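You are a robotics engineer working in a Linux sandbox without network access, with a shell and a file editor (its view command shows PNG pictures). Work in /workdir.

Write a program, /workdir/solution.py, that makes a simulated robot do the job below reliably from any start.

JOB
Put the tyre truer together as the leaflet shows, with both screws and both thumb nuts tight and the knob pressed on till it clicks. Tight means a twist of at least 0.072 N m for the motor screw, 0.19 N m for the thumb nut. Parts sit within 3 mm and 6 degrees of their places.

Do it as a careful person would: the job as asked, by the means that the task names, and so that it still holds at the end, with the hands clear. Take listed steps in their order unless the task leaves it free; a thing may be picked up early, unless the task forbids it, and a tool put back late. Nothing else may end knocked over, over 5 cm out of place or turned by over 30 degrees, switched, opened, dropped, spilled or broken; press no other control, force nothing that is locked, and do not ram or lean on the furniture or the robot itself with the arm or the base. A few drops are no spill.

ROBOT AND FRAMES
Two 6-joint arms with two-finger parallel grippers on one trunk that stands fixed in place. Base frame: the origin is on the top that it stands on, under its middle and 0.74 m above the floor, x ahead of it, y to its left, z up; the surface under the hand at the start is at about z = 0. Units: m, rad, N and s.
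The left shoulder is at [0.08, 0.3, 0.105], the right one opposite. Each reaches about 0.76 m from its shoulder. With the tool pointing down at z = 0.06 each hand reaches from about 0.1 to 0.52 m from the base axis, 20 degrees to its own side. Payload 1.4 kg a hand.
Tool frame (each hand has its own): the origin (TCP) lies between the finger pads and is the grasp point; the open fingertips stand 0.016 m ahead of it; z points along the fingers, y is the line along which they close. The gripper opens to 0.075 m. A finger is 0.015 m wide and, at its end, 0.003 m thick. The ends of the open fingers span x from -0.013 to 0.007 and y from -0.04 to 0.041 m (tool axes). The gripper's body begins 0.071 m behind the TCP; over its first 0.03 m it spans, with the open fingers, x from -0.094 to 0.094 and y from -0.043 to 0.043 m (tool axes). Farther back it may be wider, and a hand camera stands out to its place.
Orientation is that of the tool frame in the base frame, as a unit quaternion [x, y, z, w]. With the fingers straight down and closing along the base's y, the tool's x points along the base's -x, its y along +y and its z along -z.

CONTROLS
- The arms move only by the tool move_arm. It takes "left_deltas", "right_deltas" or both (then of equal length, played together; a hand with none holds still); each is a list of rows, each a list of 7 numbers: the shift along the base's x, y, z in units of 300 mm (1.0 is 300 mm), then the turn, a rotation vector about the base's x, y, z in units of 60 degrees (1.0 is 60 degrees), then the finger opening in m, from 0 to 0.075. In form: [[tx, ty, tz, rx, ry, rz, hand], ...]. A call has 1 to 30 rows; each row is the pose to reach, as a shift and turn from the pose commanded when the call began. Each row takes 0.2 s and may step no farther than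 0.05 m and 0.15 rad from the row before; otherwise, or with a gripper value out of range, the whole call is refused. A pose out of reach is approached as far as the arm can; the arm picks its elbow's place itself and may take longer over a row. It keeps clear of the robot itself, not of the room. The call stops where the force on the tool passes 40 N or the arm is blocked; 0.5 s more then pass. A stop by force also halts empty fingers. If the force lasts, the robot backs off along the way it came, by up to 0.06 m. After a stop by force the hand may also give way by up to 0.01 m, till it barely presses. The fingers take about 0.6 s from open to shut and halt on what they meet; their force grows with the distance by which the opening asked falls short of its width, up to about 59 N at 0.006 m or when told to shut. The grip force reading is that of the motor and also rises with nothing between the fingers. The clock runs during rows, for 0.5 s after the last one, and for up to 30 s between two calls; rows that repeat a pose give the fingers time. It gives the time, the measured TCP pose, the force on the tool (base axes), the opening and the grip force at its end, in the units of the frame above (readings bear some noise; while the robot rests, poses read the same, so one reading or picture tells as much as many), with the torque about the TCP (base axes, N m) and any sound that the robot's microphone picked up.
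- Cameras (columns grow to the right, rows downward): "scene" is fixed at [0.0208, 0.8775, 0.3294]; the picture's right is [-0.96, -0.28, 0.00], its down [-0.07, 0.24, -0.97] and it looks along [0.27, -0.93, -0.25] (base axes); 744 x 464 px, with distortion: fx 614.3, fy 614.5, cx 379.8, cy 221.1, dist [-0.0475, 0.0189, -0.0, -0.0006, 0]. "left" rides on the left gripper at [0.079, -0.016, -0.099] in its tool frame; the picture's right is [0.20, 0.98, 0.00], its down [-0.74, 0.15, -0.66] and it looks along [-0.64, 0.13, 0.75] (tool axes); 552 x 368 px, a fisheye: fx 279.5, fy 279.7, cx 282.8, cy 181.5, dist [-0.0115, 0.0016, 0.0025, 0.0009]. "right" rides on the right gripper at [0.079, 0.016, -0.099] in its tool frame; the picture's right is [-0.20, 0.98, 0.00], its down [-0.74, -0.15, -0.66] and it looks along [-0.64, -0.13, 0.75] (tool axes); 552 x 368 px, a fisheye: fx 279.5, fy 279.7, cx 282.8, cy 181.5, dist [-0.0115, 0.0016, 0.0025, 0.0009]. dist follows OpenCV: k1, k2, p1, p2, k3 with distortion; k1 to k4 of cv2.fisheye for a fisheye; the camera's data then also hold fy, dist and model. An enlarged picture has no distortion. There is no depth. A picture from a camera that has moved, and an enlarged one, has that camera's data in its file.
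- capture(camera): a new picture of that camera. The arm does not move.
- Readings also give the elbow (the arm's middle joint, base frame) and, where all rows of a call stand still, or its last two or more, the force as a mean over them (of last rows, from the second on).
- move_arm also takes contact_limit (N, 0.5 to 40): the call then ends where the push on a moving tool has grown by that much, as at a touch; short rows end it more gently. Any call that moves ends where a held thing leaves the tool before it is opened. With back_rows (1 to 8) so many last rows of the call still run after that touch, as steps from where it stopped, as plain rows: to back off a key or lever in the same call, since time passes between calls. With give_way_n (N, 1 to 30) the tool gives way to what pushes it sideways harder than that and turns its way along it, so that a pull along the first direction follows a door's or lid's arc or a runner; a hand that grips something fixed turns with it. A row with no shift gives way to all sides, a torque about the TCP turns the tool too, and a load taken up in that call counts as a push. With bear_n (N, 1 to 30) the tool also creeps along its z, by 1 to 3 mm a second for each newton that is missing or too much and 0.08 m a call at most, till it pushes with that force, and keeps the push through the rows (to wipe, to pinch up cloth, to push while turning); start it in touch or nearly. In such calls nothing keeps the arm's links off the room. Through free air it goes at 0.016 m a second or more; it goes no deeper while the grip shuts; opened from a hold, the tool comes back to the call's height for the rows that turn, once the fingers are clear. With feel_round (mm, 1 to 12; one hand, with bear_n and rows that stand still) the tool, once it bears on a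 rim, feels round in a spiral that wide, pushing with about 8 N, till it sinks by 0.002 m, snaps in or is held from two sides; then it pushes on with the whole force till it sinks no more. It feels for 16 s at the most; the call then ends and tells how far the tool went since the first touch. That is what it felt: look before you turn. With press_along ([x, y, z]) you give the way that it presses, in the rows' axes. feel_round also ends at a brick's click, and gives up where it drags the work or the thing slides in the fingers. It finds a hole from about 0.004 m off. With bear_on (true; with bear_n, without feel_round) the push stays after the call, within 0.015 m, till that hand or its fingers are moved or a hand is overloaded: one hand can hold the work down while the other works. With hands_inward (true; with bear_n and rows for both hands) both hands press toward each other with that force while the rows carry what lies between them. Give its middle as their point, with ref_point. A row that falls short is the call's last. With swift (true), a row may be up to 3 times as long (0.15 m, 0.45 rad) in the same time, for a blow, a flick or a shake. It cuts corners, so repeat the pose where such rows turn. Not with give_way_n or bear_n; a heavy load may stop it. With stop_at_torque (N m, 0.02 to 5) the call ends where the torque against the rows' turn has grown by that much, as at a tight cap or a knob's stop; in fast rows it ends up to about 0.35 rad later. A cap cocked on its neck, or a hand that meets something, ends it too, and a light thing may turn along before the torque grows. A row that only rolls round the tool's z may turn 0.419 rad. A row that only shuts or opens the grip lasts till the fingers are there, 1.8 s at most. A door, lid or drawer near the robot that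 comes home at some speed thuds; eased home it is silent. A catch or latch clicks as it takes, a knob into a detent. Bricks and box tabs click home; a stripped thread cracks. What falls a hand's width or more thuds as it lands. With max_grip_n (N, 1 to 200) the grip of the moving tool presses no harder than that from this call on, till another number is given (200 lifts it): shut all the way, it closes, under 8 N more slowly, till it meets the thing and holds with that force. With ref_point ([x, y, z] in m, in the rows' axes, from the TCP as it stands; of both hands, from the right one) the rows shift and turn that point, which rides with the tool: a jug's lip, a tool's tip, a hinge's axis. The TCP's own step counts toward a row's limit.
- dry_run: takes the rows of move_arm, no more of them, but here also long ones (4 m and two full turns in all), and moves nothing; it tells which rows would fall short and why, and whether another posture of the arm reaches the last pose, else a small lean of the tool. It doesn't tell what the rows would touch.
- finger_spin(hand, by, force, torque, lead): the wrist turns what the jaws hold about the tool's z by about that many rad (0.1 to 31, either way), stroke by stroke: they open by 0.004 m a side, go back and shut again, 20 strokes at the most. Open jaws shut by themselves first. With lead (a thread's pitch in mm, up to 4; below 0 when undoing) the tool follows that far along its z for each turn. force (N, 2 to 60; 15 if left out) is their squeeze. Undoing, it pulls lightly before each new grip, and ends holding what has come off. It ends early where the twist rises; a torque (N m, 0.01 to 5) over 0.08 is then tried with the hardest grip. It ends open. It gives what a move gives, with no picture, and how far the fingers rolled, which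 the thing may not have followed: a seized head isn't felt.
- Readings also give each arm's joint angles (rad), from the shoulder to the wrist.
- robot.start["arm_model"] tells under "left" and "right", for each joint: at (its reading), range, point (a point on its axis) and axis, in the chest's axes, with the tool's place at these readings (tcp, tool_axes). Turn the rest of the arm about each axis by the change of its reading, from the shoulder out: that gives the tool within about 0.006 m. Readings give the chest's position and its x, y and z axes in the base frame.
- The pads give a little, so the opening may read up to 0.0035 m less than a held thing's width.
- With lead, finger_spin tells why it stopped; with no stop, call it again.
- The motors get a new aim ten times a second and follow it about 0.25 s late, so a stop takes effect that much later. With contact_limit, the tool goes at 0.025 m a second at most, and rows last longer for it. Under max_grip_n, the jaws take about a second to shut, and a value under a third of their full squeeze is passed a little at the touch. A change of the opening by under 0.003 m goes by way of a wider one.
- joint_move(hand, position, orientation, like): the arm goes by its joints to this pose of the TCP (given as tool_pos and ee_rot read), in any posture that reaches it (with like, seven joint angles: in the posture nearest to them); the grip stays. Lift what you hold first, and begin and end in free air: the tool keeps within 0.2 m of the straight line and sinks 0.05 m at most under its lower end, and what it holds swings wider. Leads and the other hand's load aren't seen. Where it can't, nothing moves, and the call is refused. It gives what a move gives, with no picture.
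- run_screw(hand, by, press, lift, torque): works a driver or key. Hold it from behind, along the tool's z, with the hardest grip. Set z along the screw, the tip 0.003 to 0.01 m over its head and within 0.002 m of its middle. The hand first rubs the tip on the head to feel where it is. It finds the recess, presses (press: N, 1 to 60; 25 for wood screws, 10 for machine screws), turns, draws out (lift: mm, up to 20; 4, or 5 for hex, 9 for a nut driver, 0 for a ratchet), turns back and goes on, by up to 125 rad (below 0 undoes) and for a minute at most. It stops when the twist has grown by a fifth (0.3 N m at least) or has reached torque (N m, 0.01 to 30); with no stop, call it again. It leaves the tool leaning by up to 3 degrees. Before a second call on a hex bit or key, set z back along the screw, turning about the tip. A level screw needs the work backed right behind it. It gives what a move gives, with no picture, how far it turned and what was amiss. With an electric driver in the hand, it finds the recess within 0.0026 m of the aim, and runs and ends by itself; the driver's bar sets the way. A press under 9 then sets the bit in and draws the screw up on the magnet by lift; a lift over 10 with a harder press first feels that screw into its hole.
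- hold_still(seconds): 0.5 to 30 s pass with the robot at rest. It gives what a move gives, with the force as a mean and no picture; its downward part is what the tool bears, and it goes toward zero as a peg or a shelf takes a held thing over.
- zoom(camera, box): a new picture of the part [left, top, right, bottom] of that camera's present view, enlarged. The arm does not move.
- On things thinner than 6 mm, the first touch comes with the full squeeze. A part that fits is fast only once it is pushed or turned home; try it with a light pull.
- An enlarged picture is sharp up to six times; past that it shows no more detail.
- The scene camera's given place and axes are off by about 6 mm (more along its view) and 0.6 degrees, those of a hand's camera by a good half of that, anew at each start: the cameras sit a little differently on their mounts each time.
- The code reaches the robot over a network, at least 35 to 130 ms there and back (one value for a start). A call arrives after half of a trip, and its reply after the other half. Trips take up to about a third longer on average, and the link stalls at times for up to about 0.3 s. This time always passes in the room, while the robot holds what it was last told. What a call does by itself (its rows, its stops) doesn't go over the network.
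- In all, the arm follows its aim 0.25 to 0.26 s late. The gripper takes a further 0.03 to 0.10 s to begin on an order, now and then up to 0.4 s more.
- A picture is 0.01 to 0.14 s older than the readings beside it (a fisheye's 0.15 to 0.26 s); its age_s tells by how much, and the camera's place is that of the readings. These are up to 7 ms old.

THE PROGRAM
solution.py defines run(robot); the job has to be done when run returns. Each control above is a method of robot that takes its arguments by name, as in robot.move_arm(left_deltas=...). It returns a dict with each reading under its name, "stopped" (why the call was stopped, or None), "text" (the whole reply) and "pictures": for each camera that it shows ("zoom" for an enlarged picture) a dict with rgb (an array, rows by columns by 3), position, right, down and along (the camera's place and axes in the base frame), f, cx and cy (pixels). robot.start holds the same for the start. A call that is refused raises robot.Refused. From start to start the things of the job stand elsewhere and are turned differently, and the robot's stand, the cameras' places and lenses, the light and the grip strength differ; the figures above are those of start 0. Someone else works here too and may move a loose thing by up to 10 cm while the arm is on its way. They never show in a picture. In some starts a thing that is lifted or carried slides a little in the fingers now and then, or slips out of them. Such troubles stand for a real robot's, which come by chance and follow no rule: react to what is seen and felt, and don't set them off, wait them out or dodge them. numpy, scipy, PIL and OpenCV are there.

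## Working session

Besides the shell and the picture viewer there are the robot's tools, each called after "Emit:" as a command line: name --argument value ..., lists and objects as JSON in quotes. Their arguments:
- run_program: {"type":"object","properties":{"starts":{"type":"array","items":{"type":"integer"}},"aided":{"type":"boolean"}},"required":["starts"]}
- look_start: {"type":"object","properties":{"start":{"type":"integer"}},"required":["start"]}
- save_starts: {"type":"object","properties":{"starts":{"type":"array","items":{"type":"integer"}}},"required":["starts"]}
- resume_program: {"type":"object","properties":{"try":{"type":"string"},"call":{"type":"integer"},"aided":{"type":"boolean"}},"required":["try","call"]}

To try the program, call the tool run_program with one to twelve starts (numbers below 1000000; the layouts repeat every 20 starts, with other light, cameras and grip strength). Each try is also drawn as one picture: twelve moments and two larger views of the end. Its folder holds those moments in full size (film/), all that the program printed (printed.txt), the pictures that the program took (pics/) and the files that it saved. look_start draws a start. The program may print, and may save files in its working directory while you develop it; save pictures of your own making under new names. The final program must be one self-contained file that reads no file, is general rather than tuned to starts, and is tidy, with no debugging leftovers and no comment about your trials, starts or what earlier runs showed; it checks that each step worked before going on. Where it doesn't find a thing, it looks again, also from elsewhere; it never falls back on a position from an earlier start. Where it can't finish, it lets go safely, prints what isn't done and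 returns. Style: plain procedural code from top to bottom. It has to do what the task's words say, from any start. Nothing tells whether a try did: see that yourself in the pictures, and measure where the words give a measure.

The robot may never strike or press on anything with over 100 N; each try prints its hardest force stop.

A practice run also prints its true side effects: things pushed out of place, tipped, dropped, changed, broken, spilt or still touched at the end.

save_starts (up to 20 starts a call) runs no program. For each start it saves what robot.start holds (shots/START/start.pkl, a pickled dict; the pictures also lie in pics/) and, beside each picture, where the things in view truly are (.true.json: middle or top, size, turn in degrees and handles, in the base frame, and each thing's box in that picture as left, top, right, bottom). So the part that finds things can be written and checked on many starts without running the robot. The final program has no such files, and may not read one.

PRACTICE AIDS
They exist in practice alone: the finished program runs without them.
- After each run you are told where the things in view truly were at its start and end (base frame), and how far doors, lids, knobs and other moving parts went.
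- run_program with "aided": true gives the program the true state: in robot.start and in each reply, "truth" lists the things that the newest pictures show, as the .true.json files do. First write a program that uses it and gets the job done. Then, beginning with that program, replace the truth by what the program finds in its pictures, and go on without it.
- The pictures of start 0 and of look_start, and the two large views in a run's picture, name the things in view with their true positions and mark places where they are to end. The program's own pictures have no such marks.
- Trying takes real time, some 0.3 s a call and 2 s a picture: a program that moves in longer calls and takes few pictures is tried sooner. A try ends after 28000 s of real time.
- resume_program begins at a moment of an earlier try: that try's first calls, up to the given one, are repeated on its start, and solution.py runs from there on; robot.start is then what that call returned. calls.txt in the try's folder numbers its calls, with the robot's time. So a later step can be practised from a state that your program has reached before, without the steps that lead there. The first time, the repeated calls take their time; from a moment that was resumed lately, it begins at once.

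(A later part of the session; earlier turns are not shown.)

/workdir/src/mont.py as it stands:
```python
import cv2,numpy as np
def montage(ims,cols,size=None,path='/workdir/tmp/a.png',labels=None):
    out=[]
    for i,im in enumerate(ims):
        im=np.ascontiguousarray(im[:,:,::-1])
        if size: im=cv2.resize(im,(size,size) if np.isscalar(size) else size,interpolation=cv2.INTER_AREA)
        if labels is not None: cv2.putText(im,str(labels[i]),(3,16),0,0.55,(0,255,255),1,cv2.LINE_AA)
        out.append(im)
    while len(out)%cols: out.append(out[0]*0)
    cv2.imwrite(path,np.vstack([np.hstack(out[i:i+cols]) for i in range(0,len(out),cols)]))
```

```bash
cd /workdir && cat mod/f_plan.py mod/g_move.py
```

```text
# ---------------------------------------------------------------- choosing grasps

LEANS = (0, 0.15, -0.15, 0.3, -0.3, 0.45, 0.6)
ALL_ROUND = np.arange(24) * np.pi / 12
ALONG, ACROSS = (0, np.pi), (np.pi / 2, -np.pi / 2)


def pinch(at, yaw, lean, depth, aside=0.0):
    """Tool pose in a part's axes at which the fingertips reach depth past the point at (all in mm)."""
    return hand_pose(np.array(at) * MM, yaw, lean, yaw) @ pose(p=np.array([-aside, 0, depth - 15.5]) * MM)


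def grasp(width, at, depth, yaws, leans, cost=0.0):
    """Tool poses that the part's symmetry makes one and the same grasp."""
    return dict(width=width * MM, cost=cost, poses=[pinch(at, yaw, lean, depth) for yaw in yaws for lean in leans])


GRASPS = {
    'knob': [grasp(22, (0, 0, 11), 5, ALL_ROUND, [lean]) for lean in LEANS],
    'motor': [grasp(53.3, (-14.65, -29, 26), 5.6, [yaw], [lean]) for yaw in ACROSS for lean in LEANS]
    + [grasp(28, (-12, -29, 26), 5, [yaw], [lean], 0.5) for yaw in ALONG for lean in LEANS],
    'screw': [grasp(9, (0, 0, 12.3), 3.3, ALL_ROUND, [lean]) for lean in LEANS],
    'spindle': [grasp(6.4, (0, 0, 15.8), -5, ACROSS, LEANS)]
    + [grasp(31.6, (0, 0, 15.8), 4, ALONG, [lean], 1.0) for lean in LEANS],
    'clamp': [grasp(25, (x, 0, 15.4), 3, [yaw], [lean], abs(x) / 60) for x in (0, -12, 12) for yaw in ALONG for lean in LEANS],
    'nut': [grasp(24.6, (0, 0, 10), 4, ALL_ROUND, [lean]) for lean in LEANS],
    'block': [grasp(18.8, (x, 0, 34.5), 3.5, [yaw], [lean], abs(x) / 60) for x in (0, -15, 15) for yaw in ALONG for lean in LEANS],
}
# Heights over a part's seat (mm) at which it meets its pins and at which it is let go, and how far the jaws open then.
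FIT = {'knob': (9.8, 0, 10), 'motor': (11, 0, 10), 'screw': (10.8, 5.7, 5), 'spindle': (8.6, 0, 8), 'clamp': (28, 6, 6),
       'nut': (9.3, 8, 12), 'block': (11, 4, 3)}


def finger_points(stations, gap):
    """Points on the outside of the finger on the side of +y, closed."""
    z, *sizes = np.array(FINGER[::-1]).T
    P = []
    for level in stations:
        x0, x1, thick = [np.interp(level, z, size) for size in sizes]
        P += [(x, y, level) for x in np.linspace(x0, x1, int((x1 - x0) / gap) + 2)
              for y in (0, thick * np.interp(x, (x0, x0 + 0.5 * (x1 - x0)), (0.6, 1)))]
    return np.array(P) * MM


FINGER_POINTS = [finger_points(np.linspace(16.5, -9, 11), 2.5), finger_points(np.linspace(-14, -50, 8), 6)]
# The gripper's body, the wrist, and the camera on its stalk.
BODY_POINTS = [shell([box(-94, 9, -45, 45, -101, -55)], 0.012), shell([rod(2, (-44, 0), -250, -101, 48)], 0.03),
               shell([box(9, 98, -36, 36, -135, -82)], 0.015)]


def hand_points(opening):
    return [np.vstack([(P + [0, opening / 2, 0]) * [1, s, 1] for s in (-1, 1)]) for P in FINGER_POINTS] + BODY_POINTS


def clearance(clouds, T, near, most=0.008):
    """The least distance to the obstacles and the least height over the ground of points that ride on the tool."""
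    height = np.inf
    for P in [apply(T, cloud) for cloud in clouds]:
        most, height = room(P, near, most), min(height, (P[:, 2] - ground(P)).min())
    return most, height


def effort(hand, T, opening, lift, near):
    """How awkward it is to work at the pose T and up to lift over it; inf where that can't be done."""
    free = spare(hand, T)
    free = min(free, spare(hand, shifted(T, UP * lift))) if free > 0.05 else free
    if free < 0.05:
        return np.inf
    clouds = hand_points(opening)
    clear, height = clearance(clouds, T, near)
    if clear < 0.7 * MM or height < MM:
        return np.inf
    clear = min(clear, clearance(clouds[:2], shifted(T, UP * 0.012), near)[0], clearance(clouds[1:], T, near)[1])
    return (3 * (1 - clear / 0.008) ** 2 + max(0, 1 - free / 0.2) ** 2 + 2 * np.arccos(min(-T[2, 2], 1)) ** 2
            + (norm(T[:2, 3] - shoulder(hand)[:2]) / 0.52) ** 6)


def options(kind, O, slack, lift, near, among=None):
    """For each hand and grasp that can hold the part at O: the least effort, its tool pose in the part's axes, the opening."""
    found = {}
    for hand, i in among or [(hand, i) for hand in SIDE for i in range(len(GRASPS[kind]))]:
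        entry = GRASPS[kind][i]
        for extra, cost in slack:
            opening = min(entry['width'] + extra, OPEN)
            best = min([(effort(hand, O @ G, opening, lift, near) + cost + entry['cost'], G, opening) for G in entry['poses']],
                       key=lambda option: option[0])
            if best[0] < found.get((hand, i), [np.inf])[0]:
                found[hand, i] = best
            if best[0] < 1.5:
                break
    return found


TO_TAKE = ((0.016, 0), (0.011, 0.3), (0.007, 1.0))


def free_spots(kind, near):
    """A few places on the mat, well apart, with room for the part whichever way it is turned."""
    radius, centre = norm(apply(standing(MODEL[kind], np.eye(3)), span(MODEL[kind]))[:, :2]).max(), world['board'][:2, 3]
    edge = BOARD - radius - 0.008
    places = [(room(np.array([[*p, MAT_Z + 0.003]]), near, radius + 0.035) - radius, p)
              for p in lattice(centre - edge, centre + edge, 0.0125)]
    places = sorted([(abs(p[0] - 0.27) + 0.3 * abs(p[1]) - 6 * clear, *p) for clear, p in places if clear > 0.008])
    chosen = []
    for _, x, y in places:
        if len(chosen) < 5 and all(np.hypot(x - p[0], y - p[1]) > 0.09 for p in chosen):
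            chosen.append(np.array([x, y, MAT_Z]))
    return chosen


def plan(part, seat):
    """The next carry toward a seat: the hand, its grasp, how it takes the part, how it lets go, and where if not there."""
    kind, near = part['kind'], obstacles(scene(part))
    mouth, release, slack = np.array(FIT[kind]) * MM
    takes = options(kind, part['pose'], TO_TAKE, 0.025, near)
    puts = options(kind, shifted(seat, UP * release), [(slack, 0)], mouth - release + 0.012, near)
    best, least = None, np.inf
    for key in takes.keys() & puts.keys():
        if takes[key][0] + 2 * puts[key][0] < least:
            best, least = (*key, takes[key], puts[key], None), takes[key][0] + 2 * puts[key][0]
    if not takes or not puts:
        return None
    detour = 5 if kind == 'screw' else 1.5
    floor = min(t[0] for t in takes.values()) + 2 * min(p[0] for p in puts.values()) + detour
    takes, puts = [dict(sorted(found.items(), key=lambda item: item[1][0])[:8]) for found in (takes, puts)]
    yaws = (0,) if kind in ('knob', 'screw', 'nut') else ALL_ROUND[::2]
    for spot in free_spots(kind, near) if least > floor + 0.5 else ():
        for S in [pose(rz(yaw), spot) @ standing(MODEL[kind], np.eye(3)) for yaw in yaws]:
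            again = options(kind, S, TO_TAKE[:1], 0.025, near, puts)
            downs = options(kind, S, TO_TAKE[1:2], 0.025, near, takes) if again else {}
            for key in downs:
                cost = detour + takes[key][0] + downs[key][0] + min(again[k][0] + 2 * puts[k][0] for k in again)
                if cost < least:
                    best, least = (*key, takes[key], downs[key], S), cost
        if least < floor + 1.5:
            break
    return best


# Turning by strokes: the height on the seated part down to which the fingers reach, how far aside on the pads its axis
# lies, the opening and the lift for going back (all in mm), and the leans to choose from.
STROKE = {'screw': (11, 2, 13.5, 9, (0.1, 0.18, 0.26)), 'nut': (5, 0, 40, 0, (0, 0.1, 0.2, 0.3, 0.4))}


def plan_strokes(kind, seat, near):
    """The hand, the tool's pose in the seat's axes at the start of a clockwise stroke, and the stroke's angle."""
    level, aside, opening, lift, leans = STROKE[kind]
    shut, wide, step, best = hand_points(GRASPS[kind][0]['width']), hand_points(opening * MM), np.pi / 24, (0, None)
    for hand in SIDE:
        for lean in leans:
            G = pinch((0, 0, 0), 0, lean, 1, aside)
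            G = shifted(G, UP * (level * MM - apply(G, shut[0])[:, 2].min()))
            poses = [shifted(seat @ pose(rz(-i * step)) @ G, UP * 0.002) for i in range(48)]
            passes = [min(spare(hand, T), spare(hand, shifted(T, UP * (lift + FIT[kind][1]) * MM))) > 0.06
                      and min(clearance(shut, T, near)[0], clearance(wide, shifted(T, UP * lift * MM), near)[0]) > 0.5 * MM
                      for T in poses] * 2
            ends = [ok and clearance(wide, T, near)[0] > 0 for ok, T in zip(passes, poses)] * 2
            for first, n in [(first, n) for first in range(48) for n in range(4, 27)]:
                if n * (1 - 0.6 * lean) > best[0] and ends[first] and ends[first + n] and all(passes[first:first + n]):
                    best = n * (1 - 0.6 * lean), (hand, pose(rz(-first * step)) @ G, n * step)
    return best[1]


# ---------------------------------------------------------------- getting about

def raised(hand, T, z):
    """T lifted to the height z and tipped outward as little as the arm needs."""
    p = np.r_[T[:2, 3], z]
    axis = -rz(bearing(hand, p))[:, 1]
    tries = (pose(turn(lean * axis) @ T[:3, :3], p) for lean in np.arange(0, 1.2, 0.03))
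    best = (-np.inf, T)
    for lifted in tries:
        best = max(best, (spare(hand, lifted), lifted), key=lambda b: b[0])
        if best[0] > 0.03:
            break
    if best[0] < -0.03:
        raise Trouble('a pose is out of reach')
    return best[1]


def column(hand, T, z):
    """Poses straight up from T to the height z."""
    n = int(max(z - T[2, 3], 0) / 0.015 + 0.9)
    return [T] + [raised(hand, T, T[2, 3] + (z - T[2, 3]) * (i + 1) / n) for i in range(n)]


def bulk(hand, jaws):
    """Points on the hand and on what it holds, in the tool's axes."""
    load = arms[hand]['load']
    if load:
        return hand_points(load['width']) + [apply(load['held'], shell(MODEL[load['part']['kind']]))]
    return hand_points(jaws)


def surroundings(hand):
    load = arms[hand]['load']
    return obstacles(scene(load['part'] if load else None))


def travel(hand, B, jaws=None, least=0.0):
    """Go up as far as the things on the way ask for, across by the joints, and down to the true pose B."""
    arm, A = arms[hand], tool_pose(hand)
    clouds, near = bulk(hand, max(arm['jaws'], jaws or 0)), surroundings(hand)
    if norm((A - B)[:2, 3]) > 0.04:
        least = max(least, 0.06 + max(T[2, 3] - apply(T, np.vstack(clouds))[:, 2].min() for T in (A, B)))
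    for z in [*np.arange(max(min(A[2, 3], B[2, 3]), least), 0.18, 0.015), 0.18]:
        rise, fall = column(hand, A, z), column(hand, B, z)[::-1]
        a, b = read_angles(hand) if len(rise) == 1 else angles_for(hand, rise[-1]), angles_for(hand, fall[0])
        n = int(max(np.abs(b - a).max() / 0.1, norm(offset(rise[-1], fall[0])[:3]) / 0.035)) + 1
        across = [true_pose(hand, c)[0] for c in np.linspace(a, b, n + 1)[1:-1]]
        across = [T if T[2, 3] > z else raised(hand, T, z) for T in across]
        if all(min(clearance(clouds, T, near, 0.015)) > 0.014 for T in [rise[-1], *across, fall[0]]):
            break
    arm['lead'] = np.zeros(6)
    first = [command(hand, T) for T in rise[1:]]
    if jaws is not None and first and not arm['load']:
        done, first = glide(hand, first), []
    done = glide(hand, first + [command(hand, T) for T in across + fall + fall[-1:]], jaws)
    say('  travel', hand, 'z', round(z, 3), 'to', B[:3, 3] * 1e3, 't', link['reply']['t'])  # dev
    check_load(hand)
    if not done:
        raise Trouble('the arm was stopped on its way')


def check_load(hand):
    """Make sure that the fingers still hold what they took."""
    load = arms[hand]['load']
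    if load and not -0.004 < reading(hand, 'finger_gap') - load['width'] < 0.003:
        say('GAP', reading(hand, 'finger_gap'), tool_pose(hand)[:3, 3] * 1e3)  # dev
        arms[hand]['load'] = None
        raise Trouble(f"the {load['part']['kind']} slipped out of the fingers")


def leaning(hand, x, y, z, yaw):
    """The most upright pose at a place, mirrored for the right hand."""
    return raised(hand, hand_pose([x, y * SIDE[hand], z], yaw * SIDE[hand]), z)


def park(hand):
    if not arms[hand]['parked']:
        travel(hand, leaning(hand, 0.25, 0.42, 0.17, 0.5))
        arms[hand]['parked'] = True


def use(hand):
    park('left' if hand == 'right' else 'right')


def hover_over(hand, T, jaws=None):
    """Travel to the lowest pose over T that is well clear of everything, and choose the side to come in from."""
    use(hand)
    clouds, near = bulk(hand, jaws), surroundings(hand)
    lift = next(h for h in np.arange(0.012, 0.2, 0.004) if h > 0.07 or min(clearance(clouds, shifted(T, UP * h), near, 0.01)) > 0.009)
    aside = 0.004 * rz(bearing(hand, T[:3, 3]))[:, 1]
    arms[hand]['side'] = max((1, -1), key=lambda s: clearance(clouds, shifted(T, s * aside + UP * 0.012), near)[0])
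    above = raised(hand, T, T[2, 3] + lift)
    travel(hand, above, jaws)
    return above


def come_down(hand, T, lift):
    """Come down to a true pose, always from the same side, so that the joints' play is taken up alike each time."""
    goal, now, s = command(hand, T), arms[hand]['aim'], arms[hand]['side']
    top, sidestep = shifted(goal, UP * lift), s * np.r_[0.005 * rz(bearing(hand, T[:3, 3]))[:, 1], 0, 0, 0.03]
    up = [shifted(now, UP * (top[2, 3] - now[2, 3]))] * 2 if now[2, 3] < top[2, 3] else [pose(top[:3, :3], np.r_[top[:2, 3], now[2, 3]])]
    heights = [*np.arange(lift, 0.011, -0.004), *np.arange(min(lift, 0.01), 0.0005, -0.002), 0, 0]
    stops = up + [nudge(top, sidestep * u) for u in (1, 1, 0.5)] + [shifted(goal, UP * z) for z in heights]
    done = glide(hand, stops, step=0.02)
    check_load(hand)
    return done


def correct(hand, T, gain):
    """Learn from how far the tool has come to rest from T."""
    arm, error = arms[hand], offset(T, tool_pose(hand))
    limit = np.repeat([0.009, 0.05], 3)
    arm['lead'] = np.clip(arm['lead'] + gain * error, -limit, limit)
    return error


def line_up(hand, T, lift=0.008):
    come_down(hand, T, lift)
    fix(hand)
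    error = correct(hand, T, 0.85)
    say('    line up', error * 1e3)  # dev
    return error
```

```bash
cd /workdir && cat mod/h_work.py; cat exp/dev.py exp/m1.py exp/m2.py
```

```text
# ---------------------------------------------------------------- looking for things

COUNT = {'motor': 1, 'block': 1, 'spindle': 1, 'clamp': 1, 'knob': 1, 'nut': 2, 'screw': 2}
# Where the left hand looks from (x, y, yaw); the right hand's are mirrored.
VIEWS = [(0.33, 0.24, -0.5), (0.44, 0.26, -0.1), (0.37, 0.35, 1.25), (0.36, 0.46, 1.3), (0.25, 0.4, 1.35), (0.28, 0.26, -1.38),
         (0.24, 0.24, -1.8), (0.24, 0.12, -1.63), (0.22, 0.02, -2.45), (0.34, 0.02, -1.7), (0.42, 0.08, -0.61)]
SURE = 0.56


def tour(hand, views, z, measure_tips=False):
    """Wide pictures from a row of places."""
    pics, tips = [], []
    for i, (x, y, yaw) in enumerate(views):
        travel(hand, leaning(hand, x, y, z, yaw), OPEN, z - 0.02)
        pics.append(fix(hand))
        keep(pics[-1], f'{hand}{i}')  # dev
        if measure_tips and i % 3 == 0:
            tips.append(fingertip_offset(hand)[0])
    if tips:
        arms[hand]['mount'] = shifted(arms[hand]['mount'], -np.median(tips, 0))
        say('tips', np.array(tips) * 1e3)  # dev
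        solve_errors()
    park(hand)
    return [pic for pic in pics if pic['fixed']]


def first_look():
    """Measure both arms on the mat's grid, and the board's place on it."""
    world.update(board=None, bed=None, fitted=[], loose=[])
    for hand in SIDE:
        glide(hand, [command(hand, T) for T in column(hand, tool_pose(hand), 0.16)])
    left, right = [tour(hand, VIEWS, 0.17, True) for hand in SIDE]
    if min(len(left), len(right)) < 3:
        raise Trouble('the mat was not found')
    slip = np.r_[board_centre(left) - board_centre(right), 0]
    say('slip', slip)  # dev
    for pic in right:
        pic['T'] = shifted(pic['T'], slip)
    for taken in mat['fixes']:
        taken['camera'] = shifted(taken['camera'], slip * (taken['hand'] == 'right'))
    for _ in range(3):
        solve_errors()
    world['board'] = pose(p=[*board_centre(left), MAT_Z])
    return left + right


def work_area():
    x, y = world['board'][:2, 3]
    return np.array([0.06, max(y - 0.45, -0.6)]), np.array([x + 0.17, min(y + 0.45, 0.6)])


def spot_things(pics, rests=(np.eye(3),)):
    """Add to the world what the pictures show of the things that are not known yet; True once all are."""
    if world['bed'] is None:
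        O, sure = find('bed', pics, *work_area(), scene())
        say('found bed', round(sure, 2), O is not None and O[:3, 3] * 1e3)  # dev
        if sure < SURE:
            return False
        world['bed'] = O
    for kind in COUNT:
        while missing(kind):
            O, sure = find(kind, pics, *work_area(), scene(), rests)
            say('found', kind, round(sure, 2), O is not None and (O[:3, 3] * 1e3, round(np.degrees(heading(O))), round(np.degrees(tilt(O)))))  # dev
            if sure < SURE:
                break
            world['loose'].append(dict(kind=kind, pose=O))
    return not any(map(missing, COUNT))


def missing(kind):
    return COUNT[kind] - sum(part['kind'] == kind for part in world['loose']) - sum(k == kind for k, _ in world['fitted'])


def search_all(pics):
    """Find the bed and every part, looking again from other places as long as any is missing."""
    for shift in ((0.02, 0.04, 0.2), (-0.03, -0.03, -0.2)):
        if pics and spot_things(pics):
            return
        for hand in SIDE:
            use(hand)
            pics = pics[-22:] + tour(hand, np.array(VIEWS) + shift, 0.15)
    spot_things(pics)


def middle_of(kind, O):
    """The middle of a part at a pose, and its radius."""
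    P = span(MODEL[kind])
    middle = (P.min(0) + P.max(0)) / 2
    return apply(O, middle), norm(P - middle).max()


def close_up(hand, kind, O):
    """A wide picture and an enlarged one of where a part is expected."""
    middle, radius = middle_of(kind, O)
    return [fix(hand), look_at(hand, middle, 1.1 * radius + 0.012)]


def follow_bed(pics, others, reach=3):
    """Bring the bed's pose up to date."""
    O, share = fit_edges(pics, assembly(), world['bed'], [0.003, 0.003, 0, 0, 0, 0.03], np.geomspace(reach, 0.4, 6), others, 1.5 * MM)
    if share < 0.5:
        say('bed share', share)  # dev
        O, share = fit_edges(pics, assembly(), world['bed'], [0.01, 0.01, 0, 0, 0, 0.1], np.geomspace(12, 0.4, 18), others, 2.5 * MM)
    if share < 0.4:
        raise Trouble('the bed is not where it was')
    say('      bed', offset(O, world['bed'])[[0, 1, 5]] * 1e3, round(share, 2))  # dev
    world['bed'] = O


# ---------------------------------------------------------------- taking and putting

def look_again(hand, part, either_way=False):
    """Bring a lying part's pose up to date."""
    kind, old = part['kind'], part['pose']
    pics = close_up(hand, kind, old)
    O, share = refit(kind, pics[1:], old, scene(part), either_way)
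    say('    look', kind, offset(O, old) * 1e3, round(share, 2), pics[0]['fixed'])  # dev
    keep(pics[1], 'look', (MODEL[kind], O))  # dev
    if share < 0.45:
        raise Trouble(f'the {kind} is not where it was')
    part['pose'] = O
    if norm(offset(O, old)[3:]) > 0.2:
        raise Trouble(f'the {kind} lies otherwise than planned for')


def look_in_hand(pic, load):
    """Bring a held part's pose in the tool's axes up to date."""
    kind = load['part']['kind']
    own = dict(pic, T=arms[pic['hand']]['mount'])
    load['held'], share = fit_edges([own], MODEL[kind], load['held'], [0.002, 0.001, 0.0005, 0.02, 0.05, 0.02],
                                    (2.5, 1.8, 1.3, 1, 0.7, 0.5, 0.4), gap=middle_of(kind, load['held'])[1] / 25, anchor=load['anchor'],
                                    others=[(assembly(), inv(tool_of(pic)) @ world['bed'])])
    say('      in hand', offset(load['held'], load['anchor']) * 1e3, round(share, 2))  # dev
    keep(pic, 'hand', (MODEL[kind], tool_of(pic) @ load['held']))  # dev
    return share


def take(hand, part, width, G, opening):
    """Grip a lying part with the tool at G in its axes, and lift it a little."""
    kind = part['kind']
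    hover_over(hand, part['pose'] @ G, opening)
    look_again(hand, part, True)
    top = apply(part['pose'], span(MODEL[kind]))[:, 2].max()
    lift = np.clip(top + 0.003 - apply(part['pose'] @ G, [0, 0, 0.0155])[2], 0.008, 0.016)
    line_up(hand, shifted(part['pose'] @ G, UP * (lift + 0.003)))
    for attempt in range(5):
        come_down(hand, part['pose'] @ G, lift)
        look_again(hand, part)
        error = correct(hand, part['pose'] @ G, 0.7)
        say('    at grasp', error * 1e3)  # dev
        if norm(error[:2]) < 0.0011 + 0.0004 * attempt and abs(error[2]) < 0.0014 + 0.0003 * attempt:
            break
    else:
        raise Trouble(f'the fingers did not get round the {kind}')
    gap = set_jaws(hand, 0, 5, max_grip_n=200)
    say('  gripped', kind, gap * 1e3, reading(hand, 'finger_force'))  # dev
    pics = close_up(hand, kind, part['pose'])
    held = nudge(np.eye(4), offset(inv(tool_pose(hand)) @ part['pose'] @ G, np.eye(4)) * [1, 0, 1, 0, 1, 0]) @ inv(G)
    load = arms[hand]['load'] = dict(part=part, width=width, held=held, anchor=held)
    check_load(hand)
    look_in_hand(pics[1], load)
    load['anchor'] = load['held']


def let_go(hand, slack):
    arm = arms[hand]
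    load, arm['load'] = arm['load'], None
    load['part']['pose'] = tool_pose(hand) @ load['held']
    set_jaws(hand, load['width'] + slack)


def set_down(hand, S, G):
    """Put the held part on the mat at the pose S."""
    load = arms[hand]['load']
    kind = load['part']['kind']
    hover_over(hand, S @ inv(load['held']))
    look_in_hand(close_up(hand, kind, tool_pose(hand) @ load['held'])[1], load)
    T = S @ inv(load['held'])
    line_up(hand, shifted(T, UP * 0.007))
    for press in (0.002, 0.004, 0.007):
        come_down(hand, shifted(T, -UP * press), 0.01)
        fix(hand)
        say('    set down', offset(T, tool_pose(hand)) * 1e3, reading(hand, 'force'))  # dev
        if tool_pose(hand)[2, 3] < T[2, 3] + 0.0007:
            break
    let_go(hand, 0.011)
    load['part']['pose'] = grounded(MODEL[kind], pose(S[:3, :3], load['part']['pose'][:3, 3]))


def study(hand, load):
    """Measure the bed and the held part afresh; the part's pose and the enlarged picture."""
    kind = load['part']['kind']
    pics = close_up(hand, kind, tool_pose(hand) @ load['held'])
    look_in_hand(pics[1], load)
    follow_bed(pics, [(MODEL[kind], tool_pose(hand) @ load['held'])])
    return tool_pose(hand) @ load['held'], pics[1]


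def put_in(hand, at):
    """Bring the held part on to its pins, or into its hole, and push it down to where it is let go."""
    arm = arms[hand]
    load, kind = arm['load'], arm['load']['part']['kind']
    mouth, release, slack = np.array(FIT[kind]) * MM
    dip = min(0.006, mouth - release + 0.002)

    def tool_at(height):
        return shifted(world['bed'] @ at, UP * height) @ inv(load['held'])

    above = hover_over(hand, tool_at(mouth))
    study(hand, load)
    if above[2, 3] > tool_at(mouth + 0.02)[2, 3]:
        line_up(hand, raised(hand, tool_at(mouth), above[2, 3] - 0.008))
    for _ in range(2):
        line_up(hand, tool_at(mouth + 0.005))
    study(hand, load)
    for attempt in range(24):
        seek = 0.0004 * np.sqrt(max(attempt - 3, 0)) * rz(2.4 * attempt)[:, 0]
        come_down(hand, shifted(tool_at(mouth - dip), seek), dip + 0.007)
        O, pic = study(hand, load)
        rim = shifted(world['bed'] @ at, UP * mouth)
        say('    try', attempt, offset(O, rim) * 1e3, 'F', reading(hand, 'force'))  # dev
        if O[2, 3] < rim[2, 3] - min(0.002, 0.6 * (mouth - release)):
            break
        if O[2, 3] > rim[2, 3] + 0.001 and attempt % 3 == 0:
            arm['lead'][2] = max(arm['lead'][2] - 0.002, -0.006)
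        elif O[2, 3] > rim[2, 3] + 0.001:
            ray = O[:3, 3] - pic['T'][:3, 3]
            O = shifted(O, ray * (rim[2, 3] - O[2, 3]) / ray[2])
            load['held'] = load['anchor'] = inv(tool_pose(hand)) @ O
        error = offset(shifted(rim, seek), O)
        arm['lead'] += error * [0.7, 0.7, 0, 0.5, 0.5, 0.5]
    else:
        raise Trouble(f'the {kind} would not go in')
    for press in (0.002, 0.005, 0.009, 0.014):
        goal = arm['aim'].copy()
        goal[2, 3] = command(hand, tool_at(release - press))[2, 3]
        glide(hand, [goal, goal], step=0.003)
        clicked = bool(link['reply'].get('heard'))
        check_load(hand)
        O, _ = study(hand, load)
        height = (O - world['bed'] @ at)[2, 3]
        say('    pushed', press, height * 1e3, 'F', reading(hand, 'force'))  # dev
        if clicked if kind == 'knob' else height < release + 0.001 or kind in STROKE:
            break
    glide(hand, [shifted(arm['aim'], UP * (press - 0.002))] * 2)
    let_go(hand, slack)
    return clicked


def height_over_seat(hand, part, at, low, high):
    """Measure how far a part on its pins stands over its seat, at the corner that is farthest off."""
    kind, model = part['kind'], MODEL[part['kind']]
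    O = shifted(world['bed'] @ at, UP * (low + high) / 2)
    pics = close_up(hand, kind, O)
    follow_bed(pics, [(model, O)], 2)
    seat, others, gap = world['bed'] @ at, [(assembly(), world['bed'])], middle_of(kind, at)[1] / 25
    O = search_edges(pics[1:], model, [shifted(seat, UP * z) for z in np.arange(low, high, 0.0002)], others, gap)
    free = 0.0 if kind in STROKE else 0.05
    O, share = fit_edges(pics[1:], model, O, [0.0003, 0.0003, 0.003, free, free, free / 5], (1.5, 1, 0.7, 0.5, 0.4)[2 * (free == 0):], others, gap)
    keep(pics[1], 'seat', (MODEL[kind], O))  # dev
    say('    over seat', offset(O, seat) * 1e3, round(share, 2))  # dev
    if share < 0.4:
        raise Trouble(f'the {kind} is not on its pins')
    part['pose'] = O
    return (apply(O, span(model)) - apply(seat, span(model)))[:, 2].max()


# ---------------------------------------------------------------- turning screws and nuts

# The squeeze (N) at which the fingers slip on a part that is tight, and the twist (N m) that shows it.
GRIP = {'screw': (55, 0.085), 'nut': (30, 0.23)}


def tighten(part, at):
    """Turn a screw or a nut down stroke by stroke, until it is seated and the fingers slip on it."""
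    kind = part['kind']
    (opening, lift), height, (squeeze, enough) = np.array(STROKE[kind][2:4]) * MM, FIT[kind][1] * MM, GRIP[kind]
    strokes = plan_strokes(kind, world['bed'] @ at, obstacles(scene(part)))
    if strokes is None:
        raise Trouble(f'no hand can turn the {kind}')
    hand, G, sweep = strokes
    say('strokes', hand, np.degrees(sweep), 'lean', np.arccos(-G[2, 2]), 'yaw', np.degrees(heading(world['bed'] @ at @ G @ pose(FLIP))))  # dev
    arm, angles = arms[hand], np.linspace(0, sweep, int(sweep / 0.135) + 2)

    def arc(up=0.0):
        rise = np.clip(height - 0.0015, -0.0005, 0.003) if kind == 'screw' else max(height, 0)
        return [shifted(world['bed'] @ at @ pose(rz(-a)) @ G, UP * (rise + up)) for a in angles]

    hover_over(hand, arc()[0], opening)
    height = height_over_seat(hand, part, at, -0.002, FIT[kind][0] * MM + 0.002)
    line_up(hand, arc(0.012)[0])
    come_down(hand, arc()[0], 0.012)
    usual, heights, idle, tight = arm['lead'].copy(), [], [], 0
    for stroke in range(int(90 / sweep)):
        height = height_over_seat(hand, part, at, height - 0.0015, height + 0.001)
        heights.append(height)
        if len(heights) > 8 and heights[-9] - height < 0.0003:
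            break
        for _ in range(3):
            error = correct(hand, arc()[0], 0.5)
            arm['lead'] = usual + np.clip(arm['lead'] - usual, -0.0025, 0.0025)
            say('    start', error * 1e3, 'lead', arms[hand]['lead'][:3] * 1e3, 'F', reading(hand, 'force'), 'lag', (read_angles(hand) - ik(hand, arm['aim'])) * 1e3)  # dev
            if norm(error[:2]) < 0.003 and -0.002 < error[2] < 0.0025:
                break
            come_down(hand, arc()[0], 0.008)
            fix(hand)
        count = min(len(angles), 12) if tight else len(angles)
        aims = [command(hand, T) for T in arc(-0.001 if kind == 'screw' else -0.003)[:count]]
        glide(hand, [arm['aim']] * 2 + aims[1:] + aims[-1:], 0, max_grip_n=squeeze, stop_at_torque=0.5)
        twist = reading(hand, 'wrist_torque')[2]
        say('  stroke', stroke, 'height', round(height * 1e3, 2), 'twist', reading(hand, 'wrist_torque'), 'F', reading(hand, 'force'), 'gap', reading(hand, 'finger_gap') * 1e3, reading(hand, 'finger_force'), 't', link['reply']['t'])  # dev
        if height > 0.0015 and twist < 0.15:
            idle.append(twist)
        firm = twist > np.median(idle or [0.06]) + enough and height < (0.0012 if kind == 'screw' else 0.004)
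        tight += firm
        if firm and tight > 1:
            set_jaws(hand, opening)
            return
        back = [command(hand, T) for T in arc(lift)[::-1]]
        back = back[int(np.argmin([norm(offset(T, arm['aim'])[3:]) for T in back])):]
        down = [command(hand, arc(lift * u)[0]) for u in ((1, 0.7, 0.4, 0.2, 0, 0) if lift else (0,))]
        glide(hand, [arm['aim']] * 2 + back[:1] + back + down, opening)
    raise Trouble(f'the {kind} did not get tight')


# ---------------------------------------------------------------- the job

def carry(part, at):
    """Take a part to its seat, or to a place on the mat where it can be taken better."""
    kind = part['kind']
    route = plan(part, world['bed'] @ at)
    if route is None:
        raise Trouble(f'no hand can take the {kind}')
    hand, i, (_, G, opening), (_, H, _), stage = route
    say('PLAN', kind, hand, i, round(route[2][0], 1), round(route[3][0], 1), 'stage', stage is not None and stage[:3, 3] * 1e3, 't', link['reply']['t'])  # dev
    take(hand, part, GRASPS[kind][i]['width'], G, opening)
    load = arms[hand]['load']
    load['held'] = load['anchor'] = load['held'] @ G @ inv(H)
    if stage is not None:
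        set_down(hand, stage, H)
        return None
    put_in(hand, at)
    return hand


def fit(kind, at):
    """One of the leaflet's steps."""
    part = next((part for part in world['loose'] if part['kind'] == kind), None)
    if part is None:
        raise Trouble(f'no {kind} was found')
    hand = carry(part, at) or carry(part, at) or carry(part, at)
    if hand is None:
        raise Trouble(f'no hand can fit the {kind}')
    if kind in STROKE:
        tighten(part, at)
    else:
        glide(hand, [shifted(arms[hand]['aim'], UP * 0.012)] * 2)
        if height_over_seat(hand, part, at, -0.002, FIT[kind][0] * MM + 0.002) > (0.004 if kind == 'clamp' else 0.0025):
            raise Trouble(f'the {kind} is not seated')
    world['loose'] = [other for other in world['loose'] if other is not part]
    world['fitted'].append((kind, at))


def start_afresh():
    """Put down what the hands hold, and find everything anew."""
    for hand, arm in arms.items():
        if arm['load']:
            part = arm['load']['part']
            spots = free_spots(part['kind'], obstacles(scene(part)))
            R = (tool_pose(hand) @ arm['load']['held'])[:3, :3]
            places = [pose(rz(np.arctan2(R[1, 0], R[0, 0]) + yaw), spot) @ standing(MODEL[part['kind']], np.eye(3)) for spot in spots for yaw in (0, 0.5, -0.5, 1, -1)]
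            near = obstacles(scene(part))
            set_down(hand, min(places, key=lambda S: effort(hand, S @ inv(arm['load']['held']), arm['load']['width'] + 0.011, 0.025, near)), None)
        elif not arm['parked']:
            set_jaws(hand, reading(hand, 'finger_gap') + 0.004)
    pics = []
    for hand in SIDE:
        park(hand)
    for hand in SIDE:
        pics += tour(hand, VIEWS, 0.17)
    world.update(bed=None, loose=[])
    search_all(pics)


def do_steps():
    for kind, at in STEPS[len(world['fitted']):]:
        for attempt in range(3):
            try:
                fit(kind, at)
                break
            except Trouble as trouble:
                say('TROUBLE', trouble)  # dev
                if attempt == 2 or 'seated' in str(trouble) or 'tight' in str(trouble): raise  # dev
                start_afresh()
        checkpoint(f'step{len(world["fitted"])}')  # dev
import pickle, time, traceback, os
np.set_printoptions(precision=2, suppress=True, linewidth=200)
LOG = open('log.txt', 'w', buffering=1)
PICF = open('pics.pkl', 'wb')
T0 = time.time()
NP = [0]
def say(*a): print(round(time.time() - T0), *[round(float(x), 2) if isinstance(x, (float, np.floating)) else x for x in a], file=LOG)
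def keep(pic, tag, *fits):
    q = {k: v for k, v in pic.items() if k not in ('tone', 'shades', 'rgb')}
    q.update(png=cv2.imencode('.png', pic['rgb'])[1], tag=tag, fits=fits, mount=arms[pic['hand']]['mount'], world=pickle.dumps(world), n=NP[0])
    pickle.dump(q, PICF); PICF.flush(); LOG.write(f'                                   pic {NP[0]} {tag}\n') if tag in ('lost',) else None; NP[0] += 1
class Counting:
    def __init__(self, robot): self.robot, self.n, self.start, self.Refused = robot, 0, robot.start, robot.Refused
    def __getattr__(self, name):
        def call(**k):
            self.n += 1; return getattr(self.robot, name)(**k)
        return call
def checkpoint(name):
    r = link['robot']; r.n += 0
    link['reply'] = r.hold_still(seconds=0.5)
    pickle.dump(dict(arms=arms, mat=mat, world=world), open(name + '.pkl', 'wb')); say('CHECKPOINT', name, 'call', r.n, 't', link['reply']['t'], 'pic', NP[0], 'cpu', time.process_time())
def restore(robot, path):
    link.update(robot=robot, reply=robot.start); s = pickle.load(open(path, 'rb')); arms.update(s['arms']); mat.update(s['mat']); world.update(s['world'])
def run(robot):
    try: main(Counting(robot))
    except Exception: say(traceback.format_exc())
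    say('END t', link['reply']['t'], 'cpu', time.process_time())
def main(robot):
    connect(robot)
    search_all(first_look())
    checkpoint('survey')
    do_steps()
    for hand in SIDE: park(hand)
def main(robot):
    del STEPS[2:4]
    connect(robot)
    search_all(first_look())
    checkpoint('survey')
    do_steps()
    for hand in SIDE: park(hand)
```

View /workdir/start0/pics/000_scene.png

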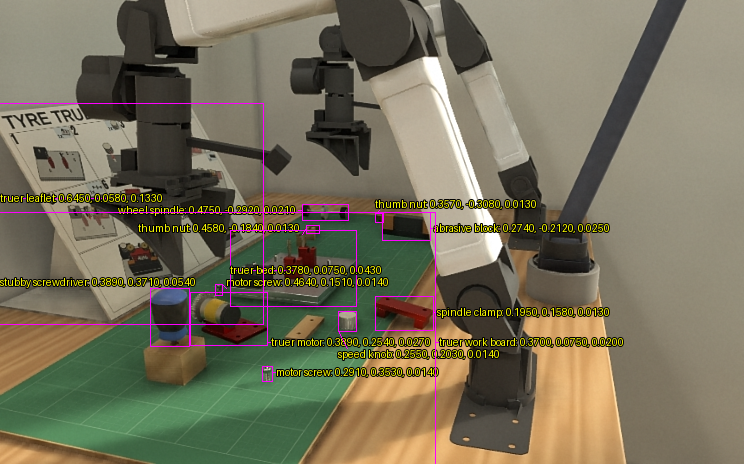

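```bash
cd /workdir && cat tmp/brief.sh; cat tmp/show.py; ls runs/032_start6; grep -n "strokes\|stroke \|CUT\|TROUBLE\|Trouble" runs/032_start6/log.txt | cut -c1-220 | tail -40
```

```text
# usage: brief.sh RUNPREFIX [extra grep -v pattern]
for d in /workdir/runs/$1*; do echo "== $(basename $d)"; grep -E "${2:-TROUBLE|Trouble|Error|GAP|CUT|HEARD crack|HEARD thud|END|PLAN|strokes}" $d/log.txt | grep -v "raise " | cut -c1-${3:-130}; done
import sys;sys.path.insert(0,'/workdir');sys.path.insert(0,'/workdir/src')
from lib import *
from mont import montage
import pickle,glob
np.set_printoptions(precision=2, suppress=True, linewidth=200)
def pics_of(run):
    d=sorted(glob.glob(f'/workdir/runs/{run}*/pics.pkl'))[-1] if run!='-' else sorted(glob.glob('/workdir/runs/*/pics.pkl'))[-1]
    L=[];f=open(d,'rb')
    while True:
        try:L.append(pickle.load(f))
        except Exception:break
    return d,L
def opened(p):
    p=dict(p,rgb=cv2.imdecode(p['png'],1));arms.setdefault(p['hand'],{})['mount']=p['mount'];world.update(pickle.loads(p['world']));mat.setdefault('errors',np.zeros(47));return p
def drawn(p,fits=None,bed=True):
    p=opened(p);im=p['rgb'].copy();fits=list(p['fits'] if fits is None else fits)
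    B=[(assembly(),world['bed'])] if world.get('bed') is not None else []
    for j,(m,O) in enumerate(fits+B[:bed]):
        P,_=seen_edges(p,m,O,B if j<len(fits) else fits,0.0008 if j<len(fits) else 0.002)
        for u in project(p,apply(inv(p['T'])@O,P)):cv2.circle(im,(int(round(u[0]*4)),int(round(u[1]*4))),4,(0,255,255) if j<len(fits) else (255,0,255),-1,cv2.LINE_AA,2)
    return im
if __name__=='__main__':
    d,L=pics_of(sys.argv[1]);I=list(range(len(L)))
    if len(sys.argv)>2:I=list(eval(sys.argv[2]))
    print(d,len(L));n=len(I);cols=2 if n<5 else 3 if n<7 else 4 if n<13 else 5 if n<21 else 6
    montage([drawn(L[i]) for i in I],cols,size=min(552,1500//cols),labels=[f"{i%len(L)} {L[i]['tag']}" for i in I])
calls.txt
film
film.png
log.txt
pics
pics.pkl
printed.txt
solution.py
step1.pkl
step2.pkl
step3.pkl
step4.pkl
survey.pkl
185:556 strokes left 195.0 lean 0.1 yaw 67.68
194:588   stroke 0 height 6.84 twist [0.12 0.16 0.06] F [ 3.4 -3.2  2. ] gap 23.4 25.7 t 342.5
198:610   stroke 1 height 6.89 twist [-0.05  0.07  0.05] F [ 4.6 -4.1  3.1] gap 22.2 31.8 t 358.4
202:631   stroke 2 height 6.1 twist [0.03 0.27 0.09] F [ 3.1 -2.7  3.5] gap 23.4 31.7 t 373.7
206:652   stroke 3 height 5.85 twist [-0.02  0.14  0.07] F [ 2.9 -2.9  2.7] gap 23.8 25.6 t 389.4
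210:674   stroke 4 height 5.31 twist [-0.16 -0.18  0.11] F [-5.7  5.8 -0.1] gap 22.2 25.5 t 405.3
214:695   stroke 5 height 5.04 twist [0.07 0.26 0.05] F [ 2.  -2.8  2.3] gap 23.4 32.0 t 421.2
218:721   stroke 6 height 4.53 twist [0.08 0.26 0.06] F [ 2.8 -2.7  2.5] gap 23.8 32.0 t 436.5
222:748   stroke 7 height 4.15 twist [ 0.17  0.18 -0.01] F [-4.   6.5 -0.1] gap 22.6 26.0 t 452.2
226:773   stroke 8 height 3.61 twist [-0.02  0.05  0.02] F [ 4.8 -4.6  3.4] gap 23.4 31.3 t 467.4
230:801   stroke 9 height 3.13 twist [0.01 0.12 0.04] F [ 3.  -3.1  1.9] gap 23.8 26.9 t 482.9
234:829   stroke 10 height 2.64 twist [-0.17 -0.09  0.07] F [ 2.1 -1.6  2.4] gap 22.2 31.6 t 498.5
238:859   stroke 11 height 2.23 twist [-0.07  0.1   0.27] F [ 1.8 -3.4  4. ] gap 23.8 32.3 t 516.8
242:889   stroke 12 height 2.41 twist [-0.08  0.09  0.28] F [-0.9  0.7 -0.1] gap 23.8 32.7 t 535.8
246:914   stroke 13 height 2.08 twist [-0.13 -0.04  0.36] F [ 2.  -1.9  2.6] gap 23.8 33.4 t 553.2
247:916 CUT None {'left hand out of reach, approached as far as the arm can': "row 1 (row 1: the arm can't take that pose from this posture; short by 0.0 m and 0.052 rad)"} aim [-0.72  0.6  -0.43 -0.18  0.11  1.91] read 
251:920 CUT None {'left hand out of reach, approached as far as the arm can': 'row 8 (row 8: joint 6 at its end (1 is at the shoulder); short by 0.001 m and 0.07 rad)'} aim [-0.72  0.6  -0.45 -0.17  0.12  1.92] read [-0.
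253:923 CUT None {'left hand out of reach, approached as far as the arm can': 'row 3 (row 3: joint 6 at its end (1 is at the shoulder); short by 0.001 m and 0.14 rad)'} aim [-0.72  0.6  -0.43 -0.18  0.12  1.92] read [-0.
255:925 CUT None {'left hand out of reach, approached as far as the arm can': 'row 3 (row 3: joint 6 at its end (1 is at the shoulder); short by 0.001 m and 0.14 rad)'} aim [-0.72  0.6  -0.43 -0.19  0.12  1.92] read [-0.
256:929 CUT None {'left hand out of reach, approached as far as the arm can': 'row 3 (row 3: joint 6 at its end (1 is at the shoulder); short by 0.002 m and 0.14 rad)'} aim [-0.75  0.72 -0.62 -0.24  0.06  0.5 ] read [-0.
257:929   stroke 14 height 2.47 twist [-0.05  0.04  0.09] F [ 0.2 -1.1 -0.7] gap 23.8 26.0 t 562.1
262:950   stroke 15 height 2.25 twist [0.16 0.11 0.27] F [ 2.6 -2.   2. ] gap 22.2 31.1 t 579.0
266:967   stroke 16 height 2.19 twist [-0.03  0.15  0.24] F [0.  0.7 1.2] gap 22.2 30.3 t 588.6
270:982   stroke 17 height 2.2 twist [0.   0.02 0.23] F [-2.4  3.  -0.1] gap 22.2 31.9 t 598.4
273:988 TROUBLE the nut did not get tight
288:    raise Trouble(f'the {kind} did not get tight')
289:<run_path>.Trouble: the nut did not get tight
```

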